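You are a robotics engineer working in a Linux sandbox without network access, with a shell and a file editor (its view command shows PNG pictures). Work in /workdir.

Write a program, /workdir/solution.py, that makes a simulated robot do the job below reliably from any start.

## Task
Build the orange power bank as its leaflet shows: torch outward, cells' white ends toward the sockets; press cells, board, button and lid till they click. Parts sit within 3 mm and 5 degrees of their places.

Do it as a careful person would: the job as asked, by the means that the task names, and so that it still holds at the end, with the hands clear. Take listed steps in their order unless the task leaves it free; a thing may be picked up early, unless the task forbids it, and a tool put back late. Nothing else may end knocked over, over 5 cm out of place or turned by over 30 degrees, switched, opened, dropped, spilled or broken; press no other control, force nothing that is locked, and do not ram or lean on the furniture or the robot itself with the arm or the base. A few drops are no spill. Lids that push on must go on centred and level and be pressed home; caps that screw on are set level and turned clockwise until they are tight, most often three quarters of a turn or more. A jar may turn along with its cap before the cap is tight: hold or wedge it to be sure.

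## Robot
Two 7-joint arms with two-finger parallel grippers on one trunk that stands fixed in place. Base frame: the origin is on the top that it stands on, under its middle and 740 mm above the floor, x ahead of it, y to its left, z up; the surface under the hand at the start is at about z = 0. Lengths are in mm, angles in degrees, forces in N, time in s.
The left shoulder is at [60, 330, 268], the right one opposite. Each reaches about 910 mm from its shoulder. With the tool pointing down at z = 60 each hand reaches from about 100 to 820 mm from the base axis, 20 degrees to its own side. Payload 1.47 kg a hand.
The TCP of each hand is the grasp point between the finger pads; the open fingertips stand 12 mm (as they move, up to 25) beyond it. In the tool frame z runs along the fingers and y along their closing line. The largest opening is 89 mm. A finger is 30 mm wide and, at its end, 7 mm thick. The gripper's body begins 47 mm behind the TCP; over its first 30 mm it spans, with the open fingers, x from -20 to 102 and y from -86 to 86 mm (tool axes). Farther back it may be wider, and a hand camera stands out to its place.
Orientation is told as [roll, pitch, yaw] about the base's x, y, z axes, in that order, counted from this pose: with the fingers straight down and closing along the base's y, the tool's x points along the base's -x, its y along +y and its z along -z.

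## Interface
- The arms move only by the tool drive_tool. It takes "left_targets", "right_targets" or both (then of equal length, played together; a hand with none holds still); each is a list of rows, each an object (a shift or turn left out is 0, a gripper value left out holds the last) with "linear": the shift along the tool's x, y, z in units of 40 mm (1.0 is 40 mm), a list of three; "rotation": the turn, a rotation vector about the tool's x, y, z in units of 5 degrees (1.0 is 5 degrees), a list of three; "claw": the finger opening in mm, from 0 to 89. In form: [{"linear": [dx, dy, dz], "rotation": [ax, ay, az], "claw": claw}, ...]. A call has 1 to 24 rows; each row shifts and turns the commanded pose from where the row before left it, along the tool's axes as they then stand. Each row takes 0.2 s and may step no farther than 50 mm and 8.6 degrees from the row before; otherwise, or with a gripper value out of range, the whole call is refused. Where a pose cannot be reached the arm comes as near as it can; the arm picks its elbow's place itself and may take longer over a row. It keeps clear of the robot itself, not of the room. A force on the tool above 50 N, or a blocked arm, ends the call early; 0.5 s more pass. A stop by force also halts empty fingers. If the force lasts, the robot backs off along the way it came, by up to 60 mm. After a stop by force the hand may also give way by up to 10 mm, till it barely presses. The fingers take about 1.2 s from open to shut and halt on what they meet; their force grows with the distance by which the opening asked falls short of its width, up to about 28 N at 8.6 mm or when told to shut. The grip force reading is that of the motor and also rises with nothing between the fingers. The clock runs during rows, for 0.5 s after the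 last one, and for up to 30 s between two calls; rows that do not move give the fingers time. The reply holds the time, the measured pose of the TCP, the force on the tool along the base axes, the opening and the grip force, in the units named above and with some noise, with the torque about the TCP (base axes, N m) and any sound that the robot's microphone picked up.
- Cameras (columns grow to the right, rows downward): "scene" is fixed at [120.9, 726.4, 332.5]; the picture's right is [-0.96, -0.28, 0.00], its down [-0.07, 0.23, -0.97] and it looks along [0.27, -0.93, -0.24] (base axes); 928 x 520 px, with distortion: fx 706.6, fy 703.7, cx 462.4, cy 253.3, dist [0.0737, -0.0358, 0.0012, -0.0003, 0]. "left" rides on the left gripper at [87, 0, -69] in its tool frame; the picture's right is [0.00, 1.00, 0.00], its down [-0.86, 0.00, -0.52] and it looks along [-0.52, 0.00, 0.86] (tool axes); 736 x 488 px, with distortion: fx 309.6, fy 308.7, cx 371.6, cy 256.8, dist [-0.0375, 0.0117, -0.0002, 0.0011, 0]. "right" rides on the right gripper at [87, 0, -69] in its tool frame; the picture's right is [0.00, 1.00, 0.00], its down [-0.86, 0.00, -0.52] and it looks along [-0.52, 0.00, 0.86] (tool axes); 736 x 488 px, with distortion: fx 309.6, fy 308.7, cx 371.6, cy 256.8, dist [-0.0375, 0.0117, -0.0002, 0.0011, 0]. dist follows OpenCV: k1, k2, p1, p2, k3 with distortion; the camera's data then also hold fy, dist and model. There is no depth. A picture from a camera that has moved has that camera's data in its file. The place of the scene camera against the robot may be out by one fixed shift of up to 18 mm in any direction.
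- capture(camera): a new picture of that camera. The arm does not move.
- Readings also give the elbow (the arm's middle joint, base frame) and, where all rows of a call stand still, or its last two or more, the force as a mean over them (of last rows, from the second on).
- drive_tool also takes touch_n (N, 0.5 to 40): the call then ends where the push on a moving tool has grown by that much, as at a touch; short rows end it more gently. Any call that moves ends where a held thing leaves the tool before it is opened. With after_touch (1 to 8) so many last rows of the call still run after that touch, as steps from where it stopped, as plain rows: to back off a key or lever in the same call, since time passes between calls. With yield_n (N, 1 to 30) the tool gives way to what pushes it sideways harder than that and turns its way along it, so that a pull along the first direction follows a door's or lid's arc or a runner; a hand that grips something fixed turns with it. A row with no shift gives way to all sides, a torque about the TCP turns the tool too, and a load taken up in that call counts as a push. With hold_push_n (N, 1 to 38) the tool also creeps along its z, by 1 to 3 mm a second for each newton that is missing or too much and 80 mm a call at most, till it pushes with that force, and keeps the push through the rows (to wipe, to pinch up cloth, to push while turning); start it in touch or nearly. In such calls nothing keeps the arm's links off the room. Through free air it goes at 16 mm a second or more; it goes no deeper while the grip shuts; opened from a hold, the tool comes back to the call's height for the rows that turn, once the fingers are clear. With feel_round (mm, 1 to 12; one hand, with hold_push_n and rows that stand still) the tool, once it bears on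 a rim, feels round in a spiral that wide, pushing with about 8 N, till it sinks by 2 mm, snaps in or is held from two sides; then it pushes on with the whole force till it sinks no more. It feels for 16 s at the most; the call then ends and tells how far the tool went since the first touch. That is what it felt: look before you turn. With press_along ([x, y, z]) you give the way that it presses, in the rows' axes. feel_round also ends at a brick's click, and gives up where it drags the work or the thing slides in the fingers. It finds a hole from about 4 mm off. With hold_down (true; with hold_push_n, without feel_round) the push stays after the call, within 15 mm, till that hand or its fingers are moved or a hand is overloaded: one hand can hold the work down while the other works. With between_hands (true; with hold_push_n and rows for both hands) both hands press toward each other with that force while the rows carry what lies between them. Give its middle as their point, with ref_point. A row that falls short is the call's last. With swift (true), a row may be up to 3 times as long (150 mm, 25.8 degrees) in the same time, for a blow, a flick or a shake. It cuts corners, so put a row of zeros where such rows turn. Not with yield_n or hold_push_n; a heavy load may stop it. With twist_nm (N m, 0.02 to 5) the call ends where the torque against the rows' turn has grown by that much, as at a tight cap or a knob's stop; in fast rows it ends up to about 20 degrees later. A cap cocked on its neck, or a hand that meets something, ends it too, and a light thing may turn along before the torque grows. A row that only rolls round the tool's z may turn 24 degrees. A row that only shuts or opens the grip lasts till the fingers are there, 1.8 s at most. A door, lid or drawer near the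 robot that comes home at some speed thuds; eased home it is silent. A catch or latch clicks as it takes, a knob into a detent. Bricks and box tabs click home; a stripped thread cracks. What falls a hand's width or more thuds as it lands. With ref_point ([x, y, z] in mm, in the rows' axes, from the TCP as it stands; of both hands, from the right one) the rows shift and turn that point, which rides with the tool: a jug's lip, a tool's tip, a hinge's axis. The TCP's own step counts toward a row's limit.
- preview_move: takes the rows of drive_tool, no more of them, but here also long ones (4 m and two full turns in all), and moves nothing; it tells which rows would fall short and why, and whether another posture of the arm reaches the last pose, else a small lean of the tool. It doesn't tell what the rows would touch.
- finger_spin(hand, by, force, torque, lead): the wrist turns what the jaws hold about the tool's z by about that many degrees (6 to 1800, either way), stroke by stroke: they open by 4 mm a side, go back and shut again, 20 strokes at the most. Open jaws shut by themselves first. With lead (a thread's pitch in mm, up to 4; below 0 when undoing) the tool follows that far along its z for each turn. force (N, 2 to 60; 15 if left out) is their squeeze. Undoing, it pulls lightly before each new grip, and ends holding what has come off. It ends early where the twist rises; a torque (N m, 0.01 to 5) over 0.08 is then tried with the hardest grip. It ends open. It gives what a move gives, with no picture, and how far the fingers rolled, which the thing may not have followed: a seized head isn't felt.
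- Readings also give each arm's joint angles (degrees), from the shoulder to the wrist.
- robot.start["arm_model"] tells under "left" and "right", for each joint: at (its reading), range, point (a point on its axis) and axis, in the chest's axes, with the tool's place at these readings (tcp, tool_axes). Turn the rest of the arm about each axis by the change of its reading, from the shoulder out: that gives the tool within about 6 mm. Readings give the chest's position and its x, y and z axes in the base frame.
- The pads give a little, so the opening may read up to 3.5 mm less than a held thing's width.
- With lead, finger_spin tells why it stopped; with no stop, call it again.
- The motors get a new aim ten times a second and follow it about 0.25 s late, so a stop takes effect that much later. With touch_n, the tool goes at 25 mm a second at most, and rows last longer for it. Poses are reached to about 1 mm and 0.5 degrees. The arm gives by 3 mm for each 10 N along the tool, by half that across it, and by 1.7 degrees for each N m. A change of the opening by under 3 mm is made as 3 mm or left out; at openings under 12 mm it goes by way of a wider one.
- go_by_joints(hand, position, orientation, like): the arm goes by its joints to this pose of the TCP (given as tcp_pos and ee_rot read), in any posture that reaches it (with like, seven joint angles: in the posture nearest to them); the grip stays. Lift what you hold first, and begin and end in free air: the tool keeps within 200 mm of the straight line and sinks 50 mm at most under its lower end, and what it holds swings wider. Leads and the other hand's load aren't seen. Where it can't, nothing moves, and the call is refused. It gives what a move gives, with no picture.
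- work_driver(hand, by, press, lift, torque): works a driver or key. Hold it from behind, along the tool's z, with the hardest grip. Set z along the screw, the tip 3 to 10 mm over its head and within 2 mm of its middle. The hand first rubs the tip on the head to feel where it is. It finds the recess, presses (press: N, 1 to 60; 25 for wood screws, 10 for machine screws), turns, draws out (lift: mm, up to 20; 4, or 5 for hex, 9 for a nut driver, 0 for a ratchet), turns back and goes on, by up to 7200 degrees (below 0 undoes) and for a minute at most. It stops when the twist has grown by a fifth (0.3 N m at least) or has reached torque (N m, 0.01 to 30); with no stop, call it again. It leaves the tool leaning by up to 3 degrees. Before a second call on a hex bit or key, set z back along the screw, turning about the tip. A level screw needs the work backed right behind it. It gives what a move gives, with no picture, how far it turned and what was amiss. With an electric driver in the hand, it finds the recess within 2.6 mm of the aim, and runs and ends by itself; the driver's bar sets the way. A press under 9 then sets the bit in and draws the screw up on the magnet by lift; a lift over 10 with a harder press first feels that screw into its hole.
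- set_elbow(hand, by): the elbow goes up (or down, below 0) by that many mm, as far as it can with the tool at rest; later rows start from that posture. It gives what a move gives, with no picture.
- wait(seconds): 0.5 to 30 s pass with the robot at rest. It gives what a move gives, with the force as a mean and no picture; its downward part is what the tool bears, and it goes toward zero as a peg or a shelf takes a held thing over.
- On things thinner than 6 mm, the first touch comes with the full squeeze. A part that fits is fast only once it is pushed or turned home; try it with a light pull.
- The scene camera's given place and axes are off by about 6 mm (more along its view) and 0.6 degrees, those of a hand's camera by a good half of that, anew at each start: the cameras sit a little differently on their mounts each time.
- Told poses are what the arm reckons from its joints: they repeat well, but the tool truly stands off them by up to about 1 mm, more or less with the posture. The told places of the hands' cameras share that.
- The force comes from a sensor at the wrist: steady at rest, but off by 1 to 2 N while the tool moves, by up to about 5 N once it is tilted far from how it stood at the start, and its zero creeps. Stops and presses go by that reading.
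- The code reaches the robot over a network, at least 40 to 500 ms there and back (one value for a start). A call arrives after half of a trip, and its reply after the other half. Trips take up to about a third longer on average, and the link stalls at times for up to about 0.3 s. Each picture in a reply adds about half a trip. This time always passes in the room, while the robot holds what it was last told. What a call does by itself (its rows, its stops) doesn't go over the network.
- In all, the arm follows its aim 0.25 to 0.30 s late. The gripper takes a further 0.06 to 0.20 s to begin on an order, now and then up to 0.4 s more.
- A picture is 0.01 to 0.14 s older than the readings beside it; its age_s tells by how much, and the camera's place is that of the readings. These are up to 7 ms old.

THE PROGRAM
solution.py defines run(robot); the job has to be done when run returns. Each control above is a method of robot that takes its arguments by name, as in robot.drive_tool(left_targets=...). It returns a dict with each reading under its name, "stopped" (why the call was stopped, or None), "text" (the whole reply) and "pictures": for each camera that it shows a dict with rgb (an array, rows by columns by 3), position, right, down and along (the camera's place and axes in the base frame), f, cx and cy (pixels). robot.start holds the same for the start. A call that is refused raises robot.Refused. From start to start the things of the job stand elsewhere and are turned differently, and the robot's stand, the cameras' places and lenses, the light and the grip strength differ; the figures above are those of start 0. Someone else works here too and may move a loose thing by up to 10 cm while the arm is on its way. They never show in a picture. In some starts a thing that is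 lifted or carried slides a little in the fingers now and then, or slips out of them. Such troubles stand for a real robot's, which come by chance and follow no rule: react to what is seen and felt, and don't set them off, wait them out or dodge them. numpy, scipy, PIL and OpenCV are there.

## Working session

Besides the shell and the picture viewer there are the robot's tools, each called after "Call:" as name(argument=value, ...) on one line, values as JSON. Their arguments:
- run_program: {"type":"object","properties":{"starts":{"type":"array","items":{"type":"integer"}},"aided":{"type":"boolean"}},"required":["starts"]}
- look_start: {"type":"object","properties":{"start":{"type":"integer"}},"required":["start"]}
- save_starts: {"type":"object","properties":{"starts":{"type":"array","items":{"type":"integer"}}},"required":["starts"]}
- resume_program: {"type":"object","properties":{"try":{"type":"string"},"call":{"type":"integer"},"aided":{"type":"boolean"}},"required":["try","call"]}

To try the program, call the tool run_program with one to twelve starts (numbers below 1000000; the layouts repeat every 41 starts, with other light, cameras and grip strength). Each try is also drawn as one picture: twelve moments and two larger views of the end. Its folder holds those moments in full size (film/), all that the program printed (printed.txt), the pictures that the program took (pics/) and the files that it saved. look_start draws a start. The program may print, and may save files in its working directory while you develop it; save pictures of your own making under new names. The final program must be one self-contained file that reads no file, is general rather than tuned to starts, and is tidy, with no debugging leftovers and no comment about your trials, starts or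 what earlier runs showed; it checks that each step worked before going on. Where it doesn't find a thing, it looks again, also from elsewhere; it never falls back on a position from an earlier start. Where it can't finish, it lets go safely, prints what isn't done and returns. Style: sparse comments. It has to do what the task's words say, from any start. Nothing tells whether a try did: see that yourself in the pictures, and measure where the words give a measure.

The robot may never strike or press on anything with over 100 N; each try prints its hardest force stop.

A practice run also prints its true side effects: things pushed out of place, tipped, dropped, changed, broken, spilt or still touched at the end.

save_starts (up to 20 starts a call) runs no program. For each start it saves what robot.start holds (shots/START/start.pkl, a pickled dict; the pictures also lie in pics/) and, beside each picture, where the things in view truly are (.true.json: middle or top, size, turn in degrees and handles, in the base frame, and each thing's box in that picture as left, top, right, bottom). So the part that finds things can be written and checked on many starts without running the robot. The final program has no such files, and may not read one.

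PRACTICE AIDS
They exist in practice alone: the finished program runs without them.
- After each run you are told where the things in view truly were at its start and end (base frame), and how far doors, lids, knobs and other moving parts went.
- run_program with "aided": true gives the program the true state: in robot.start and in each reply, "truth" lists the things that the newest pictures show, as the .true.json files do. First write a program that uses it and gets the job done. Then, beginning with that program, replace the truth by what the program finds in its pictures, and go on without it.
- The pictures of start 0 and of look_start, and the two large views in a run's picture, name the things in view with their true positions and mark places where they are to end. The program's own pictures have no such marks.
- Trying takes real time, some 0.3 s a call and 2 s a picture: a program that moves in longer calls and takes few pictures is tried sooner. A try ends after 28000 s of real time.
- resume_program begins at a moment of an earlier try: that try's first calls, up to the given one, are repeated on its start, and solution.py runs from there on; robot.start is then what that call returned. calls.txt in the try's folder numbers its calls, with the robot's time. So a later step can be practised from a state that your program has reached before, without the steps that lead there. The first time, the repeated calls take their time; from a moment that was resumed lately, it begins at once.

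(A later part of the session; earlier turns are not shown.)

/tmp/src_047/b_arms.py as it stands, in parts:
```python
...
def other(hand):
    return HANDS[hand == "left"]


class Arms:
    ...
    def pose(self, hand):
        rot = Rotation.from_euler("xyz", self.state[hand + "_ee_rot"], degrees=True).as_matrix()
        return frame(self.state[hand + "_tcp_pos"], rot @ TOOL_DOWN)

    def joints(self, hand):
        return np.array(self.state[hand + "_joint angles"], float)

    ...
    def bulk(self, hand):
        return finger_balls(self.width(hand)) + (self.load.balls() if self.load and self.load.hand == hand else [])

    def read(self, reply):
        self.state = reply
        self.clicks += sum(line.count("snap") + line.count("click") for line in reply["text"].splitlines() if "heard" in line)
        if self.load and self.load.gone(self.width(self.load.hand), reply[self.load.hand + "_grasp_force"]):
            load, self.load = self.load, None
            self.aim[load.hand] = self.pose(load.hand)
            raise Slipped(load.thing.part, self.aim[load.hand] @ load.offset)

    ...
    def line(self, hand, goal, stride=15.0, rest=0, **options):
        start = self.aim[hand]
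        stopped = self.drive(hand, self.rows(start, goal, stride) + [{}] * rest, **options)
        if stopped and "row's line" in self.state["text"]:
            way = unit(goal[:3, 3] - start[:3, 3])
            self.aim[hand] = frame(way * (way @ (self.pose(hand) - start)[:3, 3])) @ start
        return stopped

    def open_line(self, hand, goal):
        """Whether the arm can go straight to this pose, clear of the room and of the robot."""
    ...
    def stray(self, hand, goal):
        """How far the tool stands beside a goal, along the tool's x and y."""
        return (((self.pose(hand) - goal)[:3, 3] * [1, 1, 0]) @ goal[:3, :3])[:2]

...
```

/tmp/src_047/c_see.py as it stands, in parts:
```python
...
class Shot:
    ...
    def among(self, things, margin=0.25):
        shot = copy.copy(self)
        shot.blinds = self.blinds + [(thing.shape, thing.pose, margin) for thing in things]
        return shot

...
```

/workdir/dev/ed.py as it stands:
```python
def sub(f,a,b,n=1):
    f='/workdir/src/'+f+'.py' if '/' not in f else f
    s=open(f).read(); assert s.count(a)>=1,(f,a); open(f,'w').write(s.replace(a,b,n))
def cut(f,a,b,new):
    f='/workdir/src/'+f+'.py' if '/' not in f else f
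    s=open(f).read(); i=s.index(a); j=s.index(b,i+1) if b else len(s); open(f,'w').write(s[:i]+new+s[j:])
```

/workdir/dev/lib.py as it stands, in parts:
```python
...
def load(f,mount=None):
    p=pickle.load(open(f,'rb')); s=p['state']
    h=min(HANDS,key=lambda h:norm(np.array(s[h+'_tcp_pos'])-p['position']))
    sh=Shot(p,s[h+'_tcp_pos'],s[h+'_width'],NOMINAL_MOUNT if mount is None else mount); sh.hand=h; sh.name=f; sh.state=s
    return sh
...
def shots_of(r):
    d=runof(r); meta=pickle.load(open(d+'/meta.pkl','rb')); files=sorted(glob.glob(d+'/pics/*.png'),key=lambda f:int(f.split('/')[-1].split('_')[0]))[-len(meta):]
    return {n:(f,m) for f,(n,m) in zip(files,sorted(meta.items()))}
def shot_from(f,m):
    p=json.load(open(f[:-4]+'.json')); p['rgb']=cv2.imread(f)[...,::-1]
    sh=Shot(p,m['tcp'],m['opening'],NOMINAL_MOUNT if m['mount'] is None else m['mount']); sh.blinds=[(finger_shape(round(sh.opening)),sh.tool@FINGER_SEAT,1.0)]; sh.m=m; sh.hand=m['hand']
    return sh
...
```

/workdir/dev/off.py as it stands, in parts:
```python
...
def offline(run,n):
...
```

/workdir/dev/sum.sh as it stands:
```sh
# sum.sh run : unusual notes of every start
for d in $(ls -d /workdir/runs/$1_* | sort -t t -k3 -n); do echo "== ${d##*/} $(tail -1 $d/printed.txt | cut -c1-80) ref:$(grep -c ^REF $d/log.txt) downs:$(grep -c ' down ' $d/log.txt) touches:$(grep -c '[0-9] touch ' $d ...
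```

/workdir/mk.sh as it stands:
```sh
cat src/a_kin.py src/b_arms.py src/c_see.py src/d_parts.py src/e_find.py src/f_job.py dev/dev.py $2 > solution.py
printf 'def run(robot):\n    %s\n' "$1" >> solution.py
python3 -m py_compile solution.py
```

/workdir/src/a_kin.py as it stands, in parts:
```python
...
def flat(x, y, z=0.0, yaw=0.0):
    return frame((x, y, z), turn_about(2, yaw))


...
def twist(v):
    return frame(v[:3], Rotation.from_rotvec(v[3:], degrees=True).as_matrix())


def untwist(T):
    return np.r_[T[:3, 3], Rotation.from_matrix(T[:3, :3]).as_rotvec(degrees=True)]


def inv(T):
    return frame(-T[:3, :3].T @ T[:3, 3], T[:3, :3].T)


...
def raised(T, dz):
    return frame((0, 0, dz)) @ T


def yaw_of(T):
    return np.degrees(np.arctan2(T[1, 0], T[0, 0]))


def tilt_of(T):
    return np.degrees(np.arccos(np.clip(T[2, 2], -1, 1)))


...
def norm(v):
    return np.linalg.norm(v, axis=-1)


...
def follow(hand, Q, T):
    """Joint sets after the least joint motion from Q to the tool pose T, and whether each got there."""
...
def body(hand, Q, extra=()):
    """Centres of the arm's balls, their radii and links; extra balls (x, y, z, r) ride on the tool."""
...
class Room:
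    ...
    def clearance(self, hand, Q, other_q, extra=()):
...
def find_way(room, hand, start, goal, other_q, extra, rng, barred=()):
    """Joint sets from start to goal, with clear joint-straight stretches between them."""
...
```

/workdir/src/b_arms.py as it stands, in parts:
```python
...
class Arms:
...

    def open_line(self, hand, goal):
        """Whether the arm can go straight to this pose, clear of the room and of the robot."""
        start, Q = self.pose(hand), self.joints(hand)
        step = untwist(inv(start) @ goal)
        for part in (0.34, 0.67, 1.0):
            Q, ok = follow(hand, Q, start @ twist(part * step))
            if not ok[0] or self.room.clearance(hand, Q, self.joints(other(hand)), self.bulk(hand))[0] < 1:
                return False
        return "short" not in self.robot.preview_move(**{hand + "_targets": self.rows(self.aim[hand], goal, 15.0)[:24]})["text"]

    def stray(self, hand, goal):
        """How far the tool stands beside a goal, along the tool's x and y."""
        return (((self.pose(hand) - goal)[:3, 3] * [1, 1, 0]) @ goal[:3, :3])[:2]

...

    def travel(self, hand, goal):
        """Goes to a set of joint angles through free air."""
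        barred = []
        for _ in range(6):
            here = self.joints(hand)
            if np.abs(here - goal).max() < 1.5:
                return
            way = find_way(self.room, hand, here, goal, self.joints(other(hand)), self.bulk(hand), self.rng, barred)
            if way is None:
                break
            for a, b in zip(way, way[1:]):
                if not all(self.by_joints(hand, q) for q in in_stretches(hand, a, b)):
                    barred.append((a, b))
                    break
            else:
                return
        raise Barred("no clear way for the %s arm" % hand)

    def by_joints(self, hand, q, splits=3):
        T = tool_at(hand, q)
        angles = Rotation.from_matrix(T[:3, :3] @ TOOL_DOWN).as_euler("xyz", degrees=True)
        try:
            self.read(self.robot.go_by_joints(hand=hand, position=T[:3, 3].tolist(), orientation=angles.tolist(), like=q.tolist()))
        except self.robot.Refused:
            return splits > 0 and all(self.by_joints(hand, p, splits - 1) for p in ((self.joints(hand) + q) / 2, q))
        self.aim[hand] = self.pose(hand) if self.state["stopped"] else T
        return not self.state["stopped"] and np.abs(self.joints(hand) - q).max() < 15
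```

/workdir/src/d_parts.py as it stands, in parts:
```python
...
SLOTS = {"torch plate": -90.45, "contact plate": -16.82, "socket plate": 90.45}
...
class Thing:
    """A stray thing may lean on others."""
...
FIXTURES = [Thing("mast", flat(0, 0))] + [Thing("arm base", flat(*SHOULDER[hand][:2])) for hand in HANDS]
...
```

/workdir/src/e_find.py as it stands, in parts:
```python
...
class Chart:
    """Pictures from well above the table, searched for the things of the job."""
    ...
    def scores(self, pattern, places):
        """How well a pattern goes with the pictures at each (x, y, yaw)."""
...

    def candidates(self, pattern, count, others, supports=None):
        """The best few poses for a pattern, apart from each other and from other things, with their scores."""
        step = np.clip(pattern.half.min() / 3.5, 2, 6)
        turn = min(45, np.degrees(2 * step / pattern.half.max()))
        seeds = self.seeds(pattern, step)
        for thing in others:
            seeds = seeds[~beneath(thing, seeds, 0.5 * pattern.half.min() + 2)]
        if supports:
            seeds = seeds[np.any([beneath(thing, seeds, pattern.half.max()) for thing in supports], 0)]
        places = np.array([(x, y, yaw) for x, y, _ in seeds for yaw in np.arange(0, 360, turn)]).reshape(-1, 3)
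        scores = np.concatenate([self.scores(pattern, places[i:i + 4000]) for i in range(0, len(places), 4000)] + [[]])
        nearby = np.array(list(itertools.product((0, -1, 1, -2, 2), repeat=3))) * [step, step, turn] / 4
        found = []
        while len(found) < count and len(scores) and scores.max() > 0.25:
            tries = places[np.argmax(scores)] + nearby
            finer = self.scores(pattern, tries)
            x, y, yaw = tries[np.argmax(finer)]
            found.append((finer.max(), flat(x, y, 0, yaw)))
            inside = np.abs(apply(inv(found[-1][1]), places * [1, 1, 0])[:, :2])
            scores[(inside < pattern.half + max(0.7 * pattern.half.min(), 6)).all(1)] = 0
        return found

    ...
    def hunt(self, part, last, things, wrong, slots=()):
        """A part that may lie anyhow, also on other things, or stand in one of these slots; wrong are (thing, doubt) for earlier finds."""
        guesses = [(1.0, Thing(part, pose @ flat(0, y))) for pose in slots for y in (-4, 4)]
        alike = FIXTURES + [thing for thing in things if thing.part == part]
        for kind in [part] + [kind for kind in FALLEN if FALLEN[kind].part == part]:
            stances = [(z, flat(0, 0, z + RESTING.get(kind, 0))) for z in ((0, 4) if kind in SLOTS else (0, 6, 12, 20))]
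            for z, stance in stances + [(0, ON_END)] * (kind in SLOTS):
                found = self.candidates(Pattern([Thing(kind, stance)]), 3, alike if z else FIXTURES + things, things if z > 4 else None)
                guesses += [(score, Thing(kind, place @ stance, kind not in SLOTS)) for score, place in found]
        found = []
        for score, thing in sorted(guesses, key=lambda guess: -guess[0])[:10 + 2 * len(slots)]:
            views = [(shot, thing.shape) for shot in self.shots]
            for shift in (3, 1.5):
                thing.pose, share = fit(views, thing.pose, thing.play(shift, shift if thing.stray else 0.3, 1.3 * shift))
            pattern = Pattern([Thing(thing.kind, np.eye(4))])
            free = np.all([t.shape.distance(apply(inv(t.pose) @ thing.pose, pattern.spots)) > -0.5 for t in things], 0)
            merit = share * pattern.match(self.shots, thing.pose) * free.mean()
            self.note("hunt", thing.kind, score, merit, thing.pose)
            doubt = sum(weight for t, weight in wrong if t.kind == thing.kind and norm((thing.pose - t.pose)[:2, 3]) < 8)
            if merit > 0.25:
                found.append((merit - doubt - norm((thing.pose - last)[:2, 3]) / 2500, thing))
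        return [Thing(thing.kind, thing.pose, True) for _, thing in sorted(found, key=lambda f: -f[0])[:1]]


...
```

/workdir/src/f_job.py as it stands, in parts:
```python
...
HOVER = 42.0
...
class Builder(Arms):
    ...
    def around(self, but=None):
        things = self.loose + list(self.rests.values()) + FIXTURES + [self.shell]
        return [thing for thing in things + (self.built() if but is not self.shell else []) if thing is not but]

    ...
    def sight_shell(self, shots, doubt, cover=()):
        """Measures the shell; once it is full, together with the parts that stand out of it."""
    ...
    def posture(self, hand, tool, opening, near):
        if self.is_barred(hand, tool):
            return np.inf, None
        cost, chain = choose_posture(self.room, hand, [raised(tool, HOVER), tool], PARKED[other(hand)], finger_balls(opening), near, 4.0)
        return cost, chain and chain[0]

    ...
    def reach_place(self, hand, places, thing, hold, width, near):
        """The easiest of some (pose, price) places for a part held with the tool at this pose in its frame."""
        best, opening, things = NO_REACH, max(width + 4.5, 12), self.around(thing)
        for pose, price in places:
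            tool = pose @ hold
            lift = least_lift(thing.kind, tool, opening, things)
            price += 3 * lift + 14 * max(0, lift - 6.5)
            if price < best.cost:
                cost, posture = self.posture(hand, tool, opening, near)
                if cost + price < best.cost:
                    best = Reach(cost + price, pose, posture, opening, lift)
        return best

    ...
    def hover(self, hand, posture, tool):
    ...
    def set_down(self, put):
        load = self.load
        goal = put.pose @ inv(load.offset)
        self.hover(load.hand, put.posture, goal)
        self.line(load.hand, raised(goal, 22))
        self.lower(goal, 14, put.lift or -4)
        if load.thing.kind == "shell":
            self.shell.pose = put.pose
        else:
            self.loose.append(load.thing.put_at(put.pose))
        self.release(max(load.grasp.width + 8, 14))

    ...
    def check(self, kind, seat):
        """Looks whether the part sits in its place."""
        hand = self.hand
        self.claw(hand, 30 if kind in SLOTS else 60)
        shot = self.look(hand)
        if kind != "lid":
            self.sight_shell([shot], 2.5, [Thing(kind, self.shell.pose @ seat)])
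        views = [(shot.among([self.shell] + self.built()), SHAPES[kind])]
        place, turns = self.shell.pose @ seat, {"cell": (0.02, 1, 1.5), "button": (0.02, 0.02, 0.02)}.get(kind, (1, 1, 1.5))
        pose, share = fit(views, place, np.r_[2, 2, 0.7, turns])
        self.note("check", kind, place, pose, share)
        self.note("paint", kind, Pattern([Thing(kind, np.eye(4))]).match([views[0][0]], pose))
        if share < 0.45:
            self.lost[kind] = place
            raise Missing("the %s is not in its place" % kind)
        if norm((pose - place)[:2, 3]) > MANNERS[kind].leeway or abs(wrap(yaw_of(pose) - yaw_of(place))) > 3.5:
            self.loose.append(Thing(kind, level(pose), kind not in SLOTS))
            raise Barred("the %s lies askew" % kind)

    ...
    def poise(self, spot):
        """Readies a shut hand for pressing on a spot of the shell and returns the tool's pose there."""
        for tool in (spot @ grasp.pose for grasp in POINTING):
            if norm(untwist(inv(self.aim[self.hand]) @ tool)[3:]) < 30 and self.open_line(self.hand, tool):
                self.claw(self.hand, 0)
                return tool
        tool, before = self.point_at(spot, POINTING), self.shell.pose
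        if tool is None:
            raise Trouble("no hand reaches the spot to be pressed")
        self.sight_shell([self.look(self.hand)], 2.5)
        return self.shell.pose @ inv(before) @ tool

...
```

```bash
cd /workdir && cp -r src /tmp/src_048 && python3 - <<'E'
exec(open('/workdir/dev/ed.py').read())
cut('b_arms','    def open_line(','    def stray(','''    def open_line(self, hand, *goals):
        """Whether the arm can go straight to these poses in turn, clear of the room and of the robot."""
        Q, rows = self.joints(hand), []
        for start, goal in zip((self.aim[hand],) + goals, goals):
            step = untwist(inv(start) @ goal)
            for part in (0.34, 0.67, 1.0):
                Q, ok = follow(hand, Q, start @ twist(part * step))
                if not ok[0] or self.room.clearance(hand, Q, self.joints(other(hand)), self.bulk(hand))[0] < 2:
                    return False
            rows += self.rows(start, goal, 15.0)
        return "short" not in self.robot.preview_move(**{hand + "_targets": rows[:24]})["text"]

''')
sub('b_arms','''    def travel(self, hand, goal):''','''    def off(self, hand, q):
        """How far the forearm and the hand stand from where these joint angles would put them."""
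        centres, _, links = body(hand, [self.joints(hand), q])
        return norm(centres[0] - centres[1])[links > 2].max()

    def travel(self, hand, goal):''')
sub('b_arms','''            here = self.joints(hand)
            if np.abs(here - goal).max() < 1.5:
                return
            way = find_way(self.room, hand, here, goal,''','''            if self.off(hand, goal) < 4:
                return
            way = find_way(self.room, hand, self.joints(hand), goal,''')
sub('b_arms','''np.abs(self.joints(hand) - q).max() < 15''','''(np.abs(self.joints(hand) - q).max() < 15 or self.off(hand, q) < 15)''')
sub('f_job','''< 30 and self.open_line(self.hand, tool):''','''< 30 and self.open_line(self.hand, raised(tool, 20), tool, raised(tool, HOVER)):''')
sub('f_job','''                cost, posture = self.posture(hand, tool, opening, near)
                if cost + price''','''                cost, posture = self.posture(hand, raised(tool, lift), opening, near)
                if cost + price''')
sub('f_job','''        self.hover(load.hand, put.posture, goal)
        self.line(load.hand, raised(goal, 22))''','''        self.hover(load.hand, put.posture, raised(goal, put.lift))
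        self.line(load.hand, raised(goal, 22))''')
sub('f_job','''self.sight_shell([shot], 2.5, [Thing(kind''','''self.sight_shell([shot], 0.6 if kind == "pad" else 2.5, [Thing(kind''')
sub('e_find','''others, supports=None):
        """The best few poses for a pattern, apart from each other and from other things, with their scores."""''','''others, supports=None, near=None):
        """The best few poses for a pattern, apart from each other and from other things, with their scores."""
        def remoteness(places):
            return 0 if near is None else np.minimum(norm(places[:, :2] - near), 250) / 1200
''')
sub('e_find','''for i in range(0, len(places), 4000)] + [[]])''','''for i in range(0, len(places), 4000)] + [[]]) - remoteness(places)''')
sub('e_find','''finer = self.scores(pattern, tries)''','''finer = self.scores(pattern, tries) - remoteness(tries)''')
sub('e_find','''scores.max() > 0.25:''','''scores.max() > 0.2:''')
sub('e_find','''((0, 4) if kind in SLOTS else''','''((0, 4, 12) if kind in SLOTS else''')
sub('e_find','''things if z > 4 else None)
                guesses += [(score, Thing(kind, place @ stance, kind not in SLOTS))''','''things if z > 4 else None, last[:2, 3])
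                guesses += [(score, Thing(kind, place @ stance, kind not in SLOTS or z > 4))''')
sub('e_find','''[:10 + 2 * len(slots)]''','''[:12 + 2 * len(slots)]''')
E
cat dev/h2.py; cat dev/off.py
```

```text
exec(open('/workdir/dev/sv.py').read()); exec(open('/workdir/src/e_find.py').read())
import re
def mess():
    for run in ['040_start%d'%s for s in (0,1,2,6,7,9,54)]+['038_start8','038_start10']:
        S=shots_in('/workdir/runs/'+run); log=open('/workdir/runs/%s/log.txt'%run).read()
        n0=int(re.search(r'#(\d+) (MESS|again the .* slipped)',log)[1]); ns=[n for n in S if n>n0 and S[n][1]['opening']<5][:7 if run[2]=='0' else 3]
        shots=[shot_from(*S[n]) for n in ns]; T={}
        for s in shots:
            for t in s.m['truth']:
                k=[v for n,v in NAMES.items() if n in t['name']]
                if k: T[t['name'],round(t['centre'][0]/5),round(t['centre'][1]/5)]=(k[0],t)
        room=Room(pickle.load(open('/workdir/runs/%s/state0.pkl'%run,'rb'))[3]) if run[2]=='8' else Room(np.array(mat_corner([shot_from(*S[n]) for n in S if S[n][1]['opening']<5][:3]))-[5,0])
        if run[2]=='0': drops=[(m[1],np.array(eval(m[2]))) for m in re.finditer(r'^(\w+(?: plate)?) (?:pick|way).*-> (\[.*\])',open('/workdir/runs/%s/printed.txt'%run).read(),re.M)]
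        else: k=re.search(r'again the (.*) slipped',log)[1]; drops=[(k,np.array(t['centre'])) for kk,t in T.values() if kk==k][:1]
        yield run,shots,room,list(T.values()),drops
def centre(t): return apply(t.pose,(t.shape.corners.min(0)+t.shape.corners.max(0))/2)
if __name__=='__main__':
  for run,shots,room,T,drops in mess():
    if len(sys.argv)>2 and run.split('start')[1] not in sys.argv[2:]: continue
    C=Chart([x.among(FIXTURES) for x in shots],room); C.note=lambda *a:None
    things={k:true_things([t])[0][0] for k,t in T}
    for part,c in drops:
        if sys.argv[1] not in part+'-': continue
        t0=time.time(); tr=min([t for k,t in T if k==part],key=lambda t:norm(t['centre']-c))
        others=[true_things([t])[0][0] for k,t in T if t is not tr and norm(t['centre']-c)>2 and t['tilt']<5]
        slots=[]
        if part in SLOTS:
            R=things['plate rest'].pose; slots=[R@RACK[part],things['shell'].pose@flat(SLOTS[part],0,FLOOR)]
        F=[(1,t) for t in C.hunt(part,flat(*c[:2]+[40,-40]),others,[],slots)]; good=[(s,t) for s,t in F if norm(centre(t)-c)<5]; bad=[(s,t) for s,t in F if norm(centre(t)-c)>12]
        f=lambda L:'%.2f %s d%.1f tilt %.0f'%(L[0][0],L[0][1].kind[:7],norm(centre(L[0][1])-c),tilt_of(L[0][1].pose)) if L else '-'
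        print(run[4:],part,'z',c[2],'tilt',tr['tilt'],'%.0fs'%(time.time()-t0),'OK ' if F and norm(centre(F[0][1])-c)<5 else 'BAD','| good',f(good),'| bad',f(bad),flush=True)
exec(open('/workdir/dev/lib.py').read())
for f in ('b_arms','e_find','f_job'): exec(open(f'/workdir/src/{f}.py').read())
def offline(run,n):
    m=pickle.load(open('/workdir/runs/%s/meta.pkl'%run,'rb')); m=m[max(k for k in m if k<=n)]
    B=Builder.__new__(Builder); things=[Thing(*t) for t in m['things']]; i=[t.kind for t in things].index('shell'); B.shell=things[i]
    B.fitted=[Thing(*s) for s in STEPS[:len(things)-i-1]]; B.loose=[t for t in things[:i] if 'rest' not in t.kind and t.kind not in('mast','arm base')]; B.rests={t.kind:t for t in things[:i] if 'rest' in t.kind}
    B.todo=STEPS[len(B.fitted):]; B.barred=[]; B.hand=m['hand']; B.load=None; B.note=lambda *a:None
    B.state={h+'_joint angles':PARKED[h] for h in HANDS}
    if 'room' in m: B.room=Room(m['room'])
    else: S=shots_of(run); B.room=Room(np.array(mat_corner([shot_from(*S[k]) for k in S if S[k][1]['opening']<5][:3]))-[5,0])
    return B
```

```bash
cd /workdir && cat > dev/h3.py <<'E'
# h3.py run part n0 n1 lastx lasty : hunt offline on the survey pictures between two calls
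exec(open('/workdir/dev/off.py').read())
run,part,n0,n1=sys.argv[1],sys.argv[2],int(sys.argv[3]),int(sys.argv[4]); last=flat(float(sys.argv[5]),float(sys.argv[6]))
S=shots_of(run); shots=[shot_from(*S[n]).among(FIXTURES,2.0) for n in S if n0<=n<=n1]
B=offline(run,n1+10); C=Chart(shots,B.room); C.note=lambda *a:print(a[1],'%.2f %.2f'%a[2:4],a[4][:3,3],'tilt %.0f'%tilt_of(a[4]))
B.loose=[t for t in B.loose if t.part!=part or part=='cell']
t0=time.time(); r=C.hunt(part,last,B.around(),[],[]); print('->',[(t.kind,t.pose[:3,3],yaw_of(t.pose)) for t in r],time.time()-t0)
E
python3 dev/h3.py 048_start44 "torch plate" 75 91 175 -440; (python3 dev/h2.py - > /tmp/h2.out 2>&1 &) ; sleep 400; cat /tmp/h2.out
```

```text
torch plate 0.88 0.73 [ 179.26 -442.45   12.83] tilt 1
torch plate 0.78 0.46 [ 206.93 -233.17   -0.28] tilt 17
torch plate 0.77 0.28 [ 178.98 -442.38    5.5 ] tilt 2
torch plate 0.74 0.29 [ 469.91 -520.5    22.5 ] tilt 91
torch plate 0.74 0.32 [ 470.28 -488.82   22.17] tilt 90
torch plate 0.74 0.35 [ 473.61 -443.52   18.43] tilt 90
torch plate 0.72 0.64 [474.42  29.72   3.95] tilt 1
torch plate 0.71 0.64 [476.72  33.03   0.02] tilt 2
torch plate 0.70 0.34 [ 246.73 -113.01    3.49] tilt 5
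torch plate 0.69 0.41 [ 247.84 -108.88    0.18] tilt 5
torch plate 0.62 0.40 [ 210.6  -234.32    4.26] tilt 23
torch plate 0.62 0.70 [ 469.95 -418.66    7.45] tilt 31
-> [('torch plate', array([ 179.26, -442.45,   12.83]), np.float64(-165.49527276128987))] 50.26647758483887
start0 torch plate z 15.0 tilt 0 64s OK  | good 1.00 torch p d1.4 tilt 4 | bad -
start0 contact plate z 9.0 tilt 102 3s BAD | good - | bad -
start0 socket plate z 15.0 tilt 0 18s OK  | good 1.00 socket  d1.9 tilt 14 | bad -
start0 board z 12.0 tilt 23 2s BAD | good - | bad -
start0 button z 6.0 tilt 90 2s OK  | good 1.00 lying b d1.0 tilt 3 | bad -
start0 pad z 9.0 tilt 13 9s OK  | good 1.00 pad d1.5 tilt 14 | bad -
start1 torch plate z 15.0 tilt 0 59s OK  | good 1.00 torch p d1.4 tilt 7 | bad -
start1 contact plate z 9.0 tilt 105 4s OK  | good 1.00 lying c d0.7 tilt 12 | bad -
start1 socket plate z 12.0 tilt 90 13s BAD | good - | bad 1.00 socket  d470.2 tilt 14
start1 board z 4.0 tilt 0 2s OK  | good 1.00 board d0.6 tilt 0 | bad -
start1 button z 7.0 tilt 180 1s BAD | good - | bad -
start1 pad z 13.0 tilt 19 7s OK  | good 1.00 pad d0.5 tilt 18 | bad -
start1 lid z 13.0 tilt 16 11s OK  | good 1.00 lid d0.9 tilt 16 | bad -
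start2 torch plate z 1.0 tilt 90 54s OK  | good 1.00 prone t d0.9 tilt 1 | bad -
start2 contact plate z 11.0 tilt 0 4s OK  | good 1.00 contact d1.1 tilt 1 | bad -
start2 pad z 15.0 tilt 0 8s OK  | good 1.00 pad d1.4 tilt 1 | bad -
start2 lid z 7.0 tilt 0 9s OK  | good 1.00 lid d0.5 tilt 1 | bad -
start6 torch plate z 15.0 tilt 0 57s OK  | good 1.00 torch p d1.4 tilt 6 | bad -
start6 contact plate z 5.0 tilt 90 4s OK  | good 1.00 lying c d0.6 tilt 1 | bad -
start6 board z 11.0 tilt 17 2s OK  | good 1.00 board d1.3 tilt 17 | bad -
start6 button z 7.0 tilt 180 1s OK  | good 1.00 button d0.6 tilt 0 | bad -
start6 pad z 9.0 tilt 24 7s OK  | good 1.00 pad d0.6 tilt 24 | bad -
start6 lid z 7.0 tilt 0 11s OK  | good 1.00 lid d0.9 tilt 2 | bad -
```

```bash
cd /workdir && sleep 200; tail -n +24 /tmp/h2.out; sed 's#/workdir/src/e_find.py#/tmp/src_048/e_find.py#' dev/h2.py > /tmp/h2old.py; for p in "contact 0" "board 0" "socket 1" "button 1"; do python3 /tmp/h2old.py $p; done
```

```text
start7 torch plate z 15.0 tilt 5 56s BAD | good - | bad 1.00 prone t d390.2 tilt 19
start7 contact plate z 11.0 tilt 0 2s OK  | good 1.00 contact d1.0 tilt 1 | bad -
start7 socket plate z 14.0 tilt 0 14s BAD | good - | bad 1.00 socket  d220.3 tilt 25
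start7 board z 6.0 tilt 9 1s OK  | good 1.00 board d1.0 tilt 10 | bad -
start7 button z 6.0 tilt 90 1s OK  | good 1.00 lying b d1.1 tilt 10 | bad -
start7 pad z 2.0 tilt 0 8s OK  | good 1.00 pad d1.6 tilt 0 | bad -
start7 lid z 26.0 tilt 12 6s OK  | good 1.00 lid d1.0 tilt 12 | bad -
start9 torch plate z 15.0 tilt 0 55s OK  | good 1.00 torch p d1.5 tilt 5 | bad -
start9 contact plate z 5.0 tilt 90 4s OK  | good 1.00 lying c d0.9 tilt 1 | bad -
start9 socket plate z 15.0 tilt 0 15s BAD | good - | bad -
start9 board z 15.0 tilt 0 0s BAD | good - | bad -
start9 button z 6.0 tilt 90 1s OK  | good 1.00 lying b d1.5 tilt 2 | bad -
start9 pad z 15.0 tilt 0 8s OK  | good 1.00 pad d1.4 tilt 1 | bad -
start9 lid z 21.0 tilt 0 5s OK  | good 1.00 lid d0.9 tilt 0 | bad -
start54 torch plate z 9.0 tilt 108 52s OK  | good 1.00 lying t d1.1 tilt 18 | bad -
start54 contact plate z 13.0 tilt 90 4s OK  | good 1.00 lying c d0.7 tilt 1 | bad -
start54 socket plate z 15.0 tilt 0 15s OK  | good 1.00 socket  d1.9 tilt 11 | bad -
start54 board z 6.0 tilt 9 1s OK  | good 1.00 board d1.8 tilt 11 | bad -
start54 button z 17.0 tilt 0 2s OK  | good 1.00 button d1.5 tilt 0 | bad -
start54 pad z 2.0 tilt 0 8s BAD | good - | bad 1.00 pad d161.0 tilt 24
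start54 lid z 9.0 tilt 3 9s OK  | good 1.00 lid d0.7 tilt 6 | bad -
start0 contact plate z 9.0 tilt 102 4s BAD | good - | bad -
start0 board z 12.0 tilt 23 2s BAD | good - | bad -
start1 socket plate z 12.0 tilt 90 13s BAD | good - | bad 1.00 socket  d470.2 tilt 14
start1 button z 7.0 tilt 180 1s BAD | good - | bad -
```

```bash
cd /workdir && sed 's#C.note=lambda \*a:None#C.note=lambda *a:print("  ",a[1],"%.2f %.2f"%a[2:4],a[4][:3,3])#; s#print(run\[4:\],part,#print(run[4:],part,c,[t["centre"] for k,t in T if k==part],#' dev/h2.py > /tmp/h2v.py; python3 /tmp/h2v.py board 9 0; python3 /tmp/h2v.py socket 9 7 | grep -v ' 0\.[012][0-9] \['; python3 /tmp/h2v.py pad 54 | grep -v ' 0\.[012][0-9] \['
```

```text
   board 0.39 0.20 [ 316.48 -146.95   12.32]
   board 0.39 0.32 [ 321.98 -144.5     7.68]
   board 0.36 0.25 [ 320.86 -147.88    3.97]
   board 0.31 0.25 [ 324.97 -143.97   17.48]
start0 board [ 316. -148.   12.] [[316.0, -148.0, 12.0]] z 12.0 tilt 23 2s BAD | good - | bad -
start9 board [ 81. -90.  15.] [[81.0, -90.0, 15.0]] z 15.0 tilt 0 0s BAD | good - | bad -
   socket plate 0.43 0.35 [ 178.12 -486.31    4.38]
   socket plate 0.33 0.40 [ 209.15 -289.53    9.42]
start7 socket plate [267. -73.  14.] [[267.0, -73.0, 14.0]] z 14.0 tilt 0 16s BAD | good - | bad 1.00 socket  d220.3 tilt 25
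   socket plate 1.00 0.86 [ 162.83 -331.35    4.28]
   socket plate 1.00 0.86 [ 162.83 -331.35    4.29]
   socket plate 0.93 0.95 [ 164.06 -327.99   10.19]
   socket plate 0.92 0.86 [ 162.89 -331.35    4.29]
   lying socket plate 0.79 0.58 [ 162.14 -330.95    5.59]
   lying socket plate 0.77 0.61 [ 164.71 -321.63   20.91]
   lying socket plate 0.75 0.61 [ 162.58 -330.15    7.05]
   socket plate 0.68 0.45 [ 163.57 -323.48    3.75]
   socket plate 0.59 0.76 [ 165.39 -323.45    4.77]
start9 socket plate [ 164. -329.   15.] [[164.0, -329.0, 15.0]] z 15.0 tilt 0 15s BAD | good - | bad -
   pad 0.48 0.51 [ 526.95 -358.21    7.26]
   pad 0.48 0.42 [ 435.35 -225.33   -1.15]
   pad 0.47 0.50 [ 526.79 -357.89    8.14]
   pad 0.46 0.45 [ 526.24 -357.44    9.45]
   pad 0.41 0.30 [ 251.44 -307.73   17.63]
   pad 0.40 0.42 [ 435.31 -225.31   -1.05]
start54 pad [ 436. -225.    2.] [[436.0, -225.0, 2.0], [475.0, -296.0, 15.0]] z 2.0 tilt 0 8s BAD | good - | bad 1.00 pad d161.0 tilt 24
```

```bash
cd /workdir && python3 - <<'E'
exec(open('/workdir/dev/ed.py').read())
sub('e_find','''            if merit > 0.25:
''','''            doubt += 0.2 * (thing.pose[0, 3] > self.room.front) - 0.12 * (score > 1)
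            if merit > 0.25:
''')
sub('e_find','guesses = [(1.0, Thing(part, pose','guesses = [(2.0, Thing(part, pose')
E
python3 dev/h2.py socket 9;  python3 dev/h2.py pad 54; sh mk.sh 'attempt(Dev(robot),drops=(7,8,9,11),seed=3)'
```

```text
start9 socket plate z 15.0 tilt 0 16s OK  | good 1.00 socket  d1.4 tilt 8 | bad -
start54 pad z 2.0 tilt 0 8s OK  | good 1.00 pad d1.8 tilt 3 | bad -
```

Call:
run_program(starts=[44,50,6,7,3], aided=true)

```text
start 44: the program ran to its end; ended at 1890 s after 1161 calls; force stops 0; side effects: none; picture: runs/049_start44/film.png
truly, at the start (base frame, mm): orange bank shell middle [235.0, -368.0, 6.0], turned 42.0 degrees; white torch plate middle [218.0, -506.0, 15.0], turned -103.0 degrees; blue contact plate middle [210.0, -543.0, 15.0], turned -103.0 degrees; black socket plate middle [202.0, -580.0, 15.0], turned -103.0 degrees; grey foam pad middle [364.0, -555.0, 15.0], turned -90.0 degrees; grey foam pad middle [426.0, -555.0, 15.0], turned -90.0 degrees; green battery cell middle [81.0, -501.0, 9.0], turned 64.0 degrees; green battery cell middle [277.0, -89.0, 9.0], turned 140.0 degrees; green battery cell middle [433.0, -459.0, 9.0], turned -94.0 degrees; red power board middle [295.0, -540.0, 17.0], turned -93.0 degrees; yellow push button middle [214.0, -647.0, 7.0], turned -47.0 degrees; orange bank lid middle [372.0, -382.0, 7.0], turned -89.0 degrees; grey plate rest middle [210.0, -543.0, 5.0], turned -103.0 degrees; leaflet middle [569.0, 200.0, 133.0], turned -90.0 degrees; white cell rest middle [255.0, -205.0, 3.0], turned -90.0 degrees; leaflet middle [566.0, -400.0, 133.0], turned -92.0 degrees
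truly, at the end (base frame, mm): orange bank shell middle [249.0, -385.0, 6.0], turned 47.0 degrees; white torch plate middle [188.0, -451.0, 14.0], turned 47.0 degrees; blue contact plate middle [237.0, -397.0, 14.0], turned 48.0 degrees; black socket plate middle [311.0, -319.0, 14.0], turned -133.0 degrees; grey foam pad middle [364.0, -555.0, 15.0], turned -90.0 degrees; grey foam pad middle [426.0, -555.0, 15.0], turned -90.0 degrees; green battery cell middle [254.0, -363.0, 12.0], turned 47.0 degrees; green battery cell middle [270.0, -379.0, 12.0], turned 47.0 degrees; green battery cell middle [205.0, -416.0, 12.0], turned 47.0 degrees; green battery cell middle [221.0, -431.0, 12.0], turned 47.0 degrees; red power board middle [298.0, -333.0, 14.0], turned 48.0 degrees; yellow push button middle [300.0, -421.0, 6.0], turned -43.0 degrees; orange bank lid middle [372.0, -382.0, 7.0], turned -89.0 degrees; power board rest middle [295.0, -539.0, 7.0], turned -93.0 degrees; foam pad rest middle [395.0, -555.0, 7.0], turned -90.0 degrees; grey plate rest middle [210.0, -545.0, 5.0], turned -103.0 degrees
TROUBLE the button lies the other way round

start 50: the program ran to its end; ended at 1197 s after 750 calls; force stops 0; side effects: none; picture: runs/049_start50/film.png
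truly, at the start (base frame, mm): orange bank shell middle [143.0, -123.0, 6.0], turned 152.0 degrees; white torch plate middle [174.0, -253.0, 15.0], turned -96.0 degrees; blue contact plate middle [170.0, -291.0, 15.0], turned -96.0 degrees; black socket plate middle [166.0, -329.0, 15.0], turned -96.0 degrees; grey foam pad middle [367.0, -303.0, 15.0], turned -86.0 degrees; grey foam pad middle [428.0, -298.0, 15.0], turned -86.0 degrees; green battery cell middle [218.0, 59.0, 13.0], turned -75.0 degrees; green battery cell middle [383.0, 82.0, 9.0], turned 22.0 degrees; green battery cell middle [289.0, 148.0, 9.0], turned -151.0 degrees; green battery cell middle [120.0, 114.0, 9.0], turned 7.0 degrees; red power board middle [259.0, -244.0, 17.0], turned -74.0 degrees; yellow push button middle [284.0, -67.0, 7.0], turned 21.0 degrees; orange bank lid middle [389.0, -119.0, 7.0], turned -94.0 degrees; leaflet middle [568.0, -130.0, 133.0], turned -91.0 degrees; foam pad rest middle [398.0, -301.0, 7.0], turned -86.0 degrees; power board rest middle [259.0, -243.0, 7.0], turned -74.0 degrees
truly, at the end (base frame, mm): orange bank shell middle [143.0, -119.0, 6.0], turned 152.0 degrees; white torch plate middle [223.0, -162.0, 14.0], turned 152.0 degrees; blue contact plate middle [158.0, -127.0, 14.0], turned 152.0 degrees; black socket plate middle [63.0, -76.0, 14.0], turned 152.0 degrees; grey foam pad middle [367.0, -303.0, 15.0], turned -86.0 degrees; grey foam pad middle [428.0, -298.0, 15.0], turned -86.0 degrees; green battery cell middle [121.0, -120.0, 12.0], turned 152.0 degrees; green battery cell middle [185.0, -154.0, 12.0], turned 152.0 degrees; green battery cell middle [195.0, -135.0, 12.0], turned 152.0 degrees; green battery cell middle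 [132.0, -100.0, 12.0], turned 152.0 degrees; red power board middle [169.0, -205.0, 4.0], turned -157.0 degrees; orange bank lid middle [389.0, -119.0, 7.0], turned -94.0 degrees; grey plate rest middle [170.0, -291.0, 5.0], turned -96.0 degrees; power board rest middle [259.0, -243.0, 7.0], turned -74.0 degrees; foam pad rest middle [398.0, -301.0, 7.0], turned -86.0 degrees; white cell rest middle [258.0, 29.0, 3.0], turned -86.0 degrees
TROUBLE the board lies the other way round

start 6: the program ran to its end; ended at 1612 s after 1065 calls; force stops 0; side effects: none; picture: runs/049_start6/film.png
truly, at the start (base frame, mm): orange bank shell middle [203.0, -122.0, 6.0], turned -138.0 degrees; white torch plate middle [252.0, -306.0, 15.0], turned -107.0 degrees; blue contact plate middle [241.0, -343.0, 15.0], turned -107.0 degrees; black socket plate middle [231.0, -379.0, 15.0], turned -107.0 degrees; grey foam pad middle [421.0, -204.0, 15.0], turned -94.0 degrees; grey foam pad middle [483.0, -208.0, 15.0], turned -94.0 degrees; green battery cell middle [335.0, 186.0, 9.0], turned -166.0 degrees; green battery cell middle [296.0, 121.0, 9.0], turned -111.0 degrees; green battery cell middle [370.0, 103.0, 11.0], turned -97.0 degrees; green battery cell middle [142.0, 78.0, 9.0], turned -132.0 degrees; red power board middle [344.0, -237.0, 17.0], turned -97.0 degrees; yellow push button middle [336.0, -367.0, 7.0], turned 28.0 degrees; orange bank lid middle [441.0, 65.0, 7.0], turned -93.0 degrees; foam pad rest middle [452.0, -206.0, 7.0], turned -94.0 degrees; power board rest middle [344.0, -236.0, 7.0], turned -97.0 degrees; leaflet middle [619.0, -118.0, 133.0], turned -90.0 degrees
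truly, at the end (base frame, mm): orange bank shell middle [184.0, -97.0, 6.0], turned -150.0 degrees; white torch plate middle [263.0, -53.0, 14.0], turned -150.0 degrees; yellow push button middle [129.0, -128.0, 21.0], turned 82.0 degrees; orange bank lid middle [184.0, -97.0, 20.0], turned -150.0 degrees; leaflet middle [619.0, 450.0, 133.0], turned -90.0 degrees
DONE

start 7: the program ran to its end; ended at 1568 s after 883 calls; force stops 0; side effects: none; picture: runs/049_start7/film.png
truly, at the start (base frame, mm): orange bank shell middle [177.0, -87.0, 6.0], turned 9.0 degrees; white torch plate middle [200.0, -253.0, 15.0], turned -76.0 degrees; blue contact plate middle [209.0, -290.0, 15.0], turned -76.0 degrees; black socket plate middle [217.0, -327.0, 15.0], turned -76.0 degrees; grey foam pad middle [381.0, -363.0, 15.0], turned -93.0 degrees; grey foam pad middle [443.0, -366.0, 15.0], turned -93.0 degrees; green battery cell middle [203.0, -176.0, 9.0], turned -133.0 degrees; green battery cell middle [316.0, -62.0, 9.0], turned -95.0 degrees; green battery cell middle [161.0, 40.0, 9.0], turned 17.0 degrees; green battery cell middle [337.0, -174.0, 9.0], turned 107.0 degrees; red power board middle [328.0, -259.0, 17.0], turned -93.0 degrees; yellow push button middle [313.0, -331.0, 7.0], turned 133.0 degrees; orange bank lid middle [440.0, -85.0, 7.0], turned 84.0 degrees; leaflet middle [617.0, -101.0, 133.0], turned -92.0 degrees; white cell rest middle [305.0, 45.0, 3.0], turned -90.0 degrees; grey plate rest middle [209.0, -290.0, 5.0], turned -76.0 degrees
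truly, at the end (base frame, mm): orange bank shell middle [178.0, -86.0, 6.0], turned 10.0 degrees; white torch plate middle [89.0, -102.0, 14.0], turned 10.0 degrees; blue contact plate middle [162.0, -90.0, 14.0], turned 10.0 degrees; black socket plate middle [268.0, -71.0, 14.0], turned 10.0 degrees; grey foam pad middle [125.0, -95.0, 23.0], turned -170.0 degrees; grey foam pad middle [197.0, -83.0, 23.0], turned 10.0 degrees; green battery cell middle [195.0, -72.0, 12.0], turned 10.0 degrees; green battery cell middle [124.0, -84.0, 12.0], turned 10.0 degrees; green battery cell middle [199.0, -94.0, 12.0], turned 10.0 degrees; green battery cell middle [128.0, -106.0, 12.0], turned 10.0 degrees; red power board middle [248.0, -74.0, 14.0], turned 10.0 degrees; yellow push button middle [240.0, -76.0, 21.0], turned 140.0 degrees; orange bank lid middle [241.0, -119.0, 18.0], turned 12.0 degrees; white cell rest middle [305.0, 45.0, 3.0], turned -90.0 degrees; purple back cover middle [325.0, 450.0, 35.0], turned -90.0 degrees; leaflet middle [617.0, -101.0, 133.0], turned -92.0 degrees
TROUBLE the lid cannot be brought to its place

start 3: the program ran to its end; ended at 1238 s after 737 calls; force stops 0; side effects: none; picture: runs/049_start3/film.png
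truly, at the start (base frame, mm): orange bank shell middle [236.0, -368.0, 6.0], turned 42.0 degrees; white torch plate middle [219.0, -506.0, 15.0], turned -103.0 degrees; blue contact plate middle [210.0, -543.0, 15.0], turned -103.0 degrees; black socket plate middle [202.0, -580.0, 15.0], turned -103.0 degrees; grey foam pad middle [364.0, -555.0, 15.0], turned -90.0 degrees; grey foam pad middle [426.0, -555.0, 15.0], turned -90.0 degrees; green battery cell middle [125.0, -145.0, 9.0], turned -57.0 degrees; green battery cell middle [81.0, -501.0, 9.0], turned 65.0 degrees; green battery cell middle [277.0, -89.0, 9.0], turned 140.0 degrees; green battery cell middle [434.0, -458.0, 9.0], turned -94.0 degrees; red power board middle [295.0, -539.0, 17.0], turned -93.0 degrees; yellow push button middle [214.0, -647.0, 7.0], turned -47.0 degrees; orange bank lid middle [372.0, -382.0, 7.0], turned -89.0 degrees; leaflet middle [569.0, 200.0, 133.0], turned -90.0 degrees; grey plate rest middle [210.0, -543.0, 5.0], turned -103.0 degrees; purple back cover middle [275.0, 200.0, 35.0], turned -90.0 degrees
truly, at the end (base frame, mm): orange bank shell middle [236.0, -368.0, 6.0], turned 43.0 degrees; white torch plate middle [169.0, -429.0, 14.0], turned 43.0 degrees; blue contact plate middle [224.0, -379.0, 14.0], turned 43.0 degrees; black socket plate middle [303.0, -307.0, 14.0], turned 43.0 degrees; grey foam pad middle [365.0, -555.0, 15.0], turned -90.0 degrees; grey foam pad middle [427.0, -555.0, 15.0], turned -90.0 degrees; green battery cell middle [257.0, -363.0, 12.0], turned 43.0 degrees; green battery cell middle [242.0, -347.0, 12.0], turned 42.0 degrees; green battery cell middle [189.0, -396.0, 12.0], turned 43.0 degrees; green battery cell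 middle [204.0, -412.0, 12.0], turned 43.0 degrees; red power board middle [325.0, -496.0, 6.0], turned -87.0 degrees; orange bank lid middle [372.0, -382.0, 7.0], turned -89.0 degrees; power board rest middle [291.0, -515.0, 7.0], turned -88.0 degrees; foam pad rest middle [396.0, -555.0, 7.0], turned -90.0 degrees; grey plate rest middle [210.0, -543.0, 5.0], turned -103.0 degrees; leaflet middle [567.0, -400.0, 133.0], turned -92.0 degrees
TROUBLE the fingers met something on their way to the board
```

```bash
cd /workdir && H=40 sh dev/sum.sh 049 | grep -v -E "would fall short|relay none|tool went since" | cut -c1-130 | uniq -c -f1 | cut -c5-
```

```text
  1 == 049_start3 TROUBLE the fingers met something on their way to the board ref:1 downs:7 touches:4
  1 #220 SLIDE cell [-0.71 0.41 2.03 0. ] w 17.5
  1 #224 slid cell
  1 #364 DROP board pick [ 295. -539. 77.] ([325.0, -542.0, 11.0], 20)
  1 #364 again the board slipped out of the fingers
  1 #385 again the board cannot be brought to its place
  1 #413 again the board had to be pushed clear
  2 #452 again the fingers met something on their way to the board
  1 #514 plan relay right cost 63 price 14 [ 323.25 -495.36] lift 0.0
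  1 #532 again the fingers met something on their way to the board
  1 #554 plan relay right cost 67 price 14 [ 322.93 -495.32] lift 0.0
  1 #572 again the fingers met something on their way to the board
  1 #595 plan relay right cost 90 price 36 [ 322.37 -495.37] lift 0.0
  1 #613 again the fingers met something on their way to the board
  1 #636 plan relay right cost 90 price 36 [ 322.59 -495.85] lift 0.0
  1 #654 again the fingers met something on their way to the board
  1 #677 plan relay right cost 98 price 20 [ 322.61 -496.02] lift 0.0
  1 #695 again the fingers met something on their way to the board
  1 #718 plan relay right cost 103 price 20 [ 322.87 -496.45] lift 0.0
  1 #736 again the fingers met something on their way to the board
  1 == 049_start6 DONE ref:1 downs:17 touches:11
  1 #332 DROP board way 0.24 [ 293. -230. 84.] ([302.0, -214.0, 6.0], 4)
  1 #332 again the board slipped out of the fingers
  1 #351 plan relay left cost 65 price 20 [ 302.47 -214.67] lift 0.0
  1 #366 again the board is not where it was
  1 #470 DROP button pick [ 334. -375. 71.] ([306.0, -375.0, 7.0], 180)
  1 #470 again the button slipped out of the fingers
  2 #558 again the button does not click
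  1 #651 again the button is not where it was
  1 #737 DROP pad pick [ 421. -204. 75.] ([421.0, -204.0, 15.0], 0)
  1 #737 again the pad slipped out of the fingers
  1 ODD #774 drive_tool left ['stopped in row 3 (left hand): the held thing left the tool; the commanded pose is now the measured one'
  1 ODD #811 drive_tool left ['stopped in row 3 (left hand): the held thing left the tool; the commanded pose is now the measured one'
  1 ODD #812 drive_tool left ['stopped in row 3 (left hand): the held thing left the tool; the commanded pose is now the measured one'
  1 ODD #813 drive_tool left ['stopped in row 3 (left hand): the held thing left the tool; the commanded pose is now the measured one'
  1 ODD #814 drive_tool left ['stopped in row 5 (left hand): the held thing left the tool; the commanded pose is now the measured one'
  1 #814 again the pad slipped out of the fingers
  1 ODD #852 drive_tool left ['stopped in row 3 (left hand): the held thing left the tool; the commanded pose is now the measured one'
  1 ODD #854 drive_tool left ['stopped in row 5 (left hand): the held thing left the tool; the commanded pose is now the measured one'
  1 #854 again the pad slipped out of the fingers
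  1 ODD #892 drive_tool left ['stopped in row 3 (left hand): the held thing left the tool; the commanded pose is now the measured one'
  1 #929 DROP lid pick [442. 65. 62.] ([441.0, 65.0, 7.0], 0)
  1 #929 again the lid slipped out of the fingers
  1 == 049_start7 TROUBLE the lid cannot be brought to its place ref:2 downs:13 touches:6
  1 #158 slid cell
  1 #188 again the cell is not where it was
  1 #358 DROP board pick [ 328. -258. 76.] ([326.0, -258.0, 17.0], 0)
  1 #358 again the board slipped out of the fingers
  1 #440 DROP button way 0.35 [ 313. -259. 91.] ([326.0, -318.0, 6.0], 90)
  1 #440 again the button slipped out of the fingers
  1 #459 plan relay left cost 65 price 0 [ 326.15 -317.59] lift 0.0
  1 #488 plan relay up left cost 269 price 187 [ 200. -143.] lift 0.0
  1 #577 DROP pad pick [ 382. -358. 63.] ([381.0, -363.0, 15.0], 0)
  1 #577 again the pad slipped out of the fingers
  1 #710 DROP lid way 0.82 [220. -98. 80.] ([241.0, -119.0, 18.0], 32)
  1 #710 again the lid slipped out of the fingers
  2 #728 again the lid cannot be brought to its place
  1 == 049_start44 TROUBLE the button lies the other way round ref:3 downs:15 touches:5
  1 #165 SLIDE socket plate [-1.41 0.63 6. 0. ] w 2.7
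  1 #173 again the shell is not where it was
  1 ODD #175 go_by_joints right ['heard: thud', 'stopped (right hand): the held thing left the tool; the commanded pose is now the mea
  1 #175 again the socket plate slipped out of the fingers
  1 #196 plan relay left cost 59 price 14 [ 293.18 -321.84] lift 0.0
  1 ODD #220 drive_tool left ['stopped in row 3 (left hand): the held thing left the tool; the commanded pose is now the measured one'
  1 #223 again the fingers did not close on the socket plate
  1 #249 plan relay left cost 56 price 14 [ 297.4 -334.94] lift 0.0
  1 #275 again the fingers did not close on the socket plate
  1 #300 plan relay right cost 52 price 24 [ 301.76 -344.39] lift 0.0
  1 ODD #320 drive_tool right ['stopped in row 2 (right hand): the held thing left the tool; the commanded pose is now the measured on
  1 #323 again the fingers did not close on the socket plate
  1 #340 plan relay right cost 51 price 24 [ 305.41 -345.91] lift 0.0
  1 #362 again the fingers did not close on the socket plate
  1 #380 plan relay right cost 52 price 24 [ 305.24 -344.62] lift 0.0
  1 #409 plan relay up right cost 290 price 187 [ 300. -420.] lift 0.0
  1 #502 slid cell
  1 #631 SLIDE cell [0.55 0.61 3.34 0. ] w 17.7
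  1 #640 slid cell
  1 #687 DROP board pick [ 295. -540. 71.] ([292.0, -574.0, 6.0], 7)
  1 #687 again the board slipped out of the fingers
  1 #765 again the button is not where it was
  1 #805 DROP button way 0.82 [ 308. -394. 88.] ([334.0, -386.0, 6.0], 90)
  1 #805 again the button slipped out of the fingers
  1 #823 plan relay right cost 158 price 57 [ 333.47 -386.61] lift 0.0
  1 #843 again the fingers did not close on the button
  1 #861 plan relay right cost 132 price 28 [ 332.8 -385.96] lift 0.0
  1 #879 again the fingers have no room beside the button
  1 #879 plan relay right cost 167 price 57 [ 333.72 -385.17] lift 0.0
  1 #898 again the fingers did not close on the button
  1 #932 again the button is not where it was
  1 #949 plan relay right cost 155 price 57 [ 333.22 -386.07] lift 0.0
  1 #972 again the fingers did not close on the button
  1 #992 plan relay right cost 118 price 28 [ 332.01 -384.09] lift 0.0
  1 #1008 again the button lies the other way round
  1 #1008 plan relay left cost 140 price 57 [ 332.78 -384.25] lift 0.0
  1 #1033 again the fingers did not close on the button
  1 #1062 plan relay right cost 96 price 10 [ 330.73 -386.25] lift 0.0
  1 == 049_start50 TROUBLE the board lies the other way round ref:0 downs:7 touches:4
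  1 #256 slid cell
  1 ODD #344 drive_tool left ['heard: thud']
  1 #344 DROP board way 0.56 [ 147. -202. 153.] ([161.0, -187.0, 4.0], 180)
  1 #344 again the board slipped out of the fingers
  1 #363 plan relay left cost 42 price 20 [ 160.17 -186.65] lift 0.0
  1 #384 again the fingers did not close on the board
  1 #402 plan relay left cost 44 price 20 [ 160.39 -186.8 ] lift 0.0
  1 #423 again the fingers did not close on the board
  1 #441 plan relay left cost 57 price 14 [ 160.34 -186.89] lift 0.0
  1 #461 again the fingers did not close on the board
  1 #479 plan relay left cost 55 price 20 [ 160.42 -186.69] lift 0.0
  1 #499 again the fingers did not close on the board
  1 #517 plan relay left cost 57 price 36 [ 160.41 -186.87] lift 0.0
  3 #538 again the fingers did not close on the board
  1 #648 stock 7 1 {'pad': 1}
  1 #679 again the board is not where it was
  1 #717 again the fingers did not close on the board
  1 #735 plan relay left cost 37 price 0 [ 170.59 -204.87] lift 0.0
  1 #750 again the board lies the other way round
```

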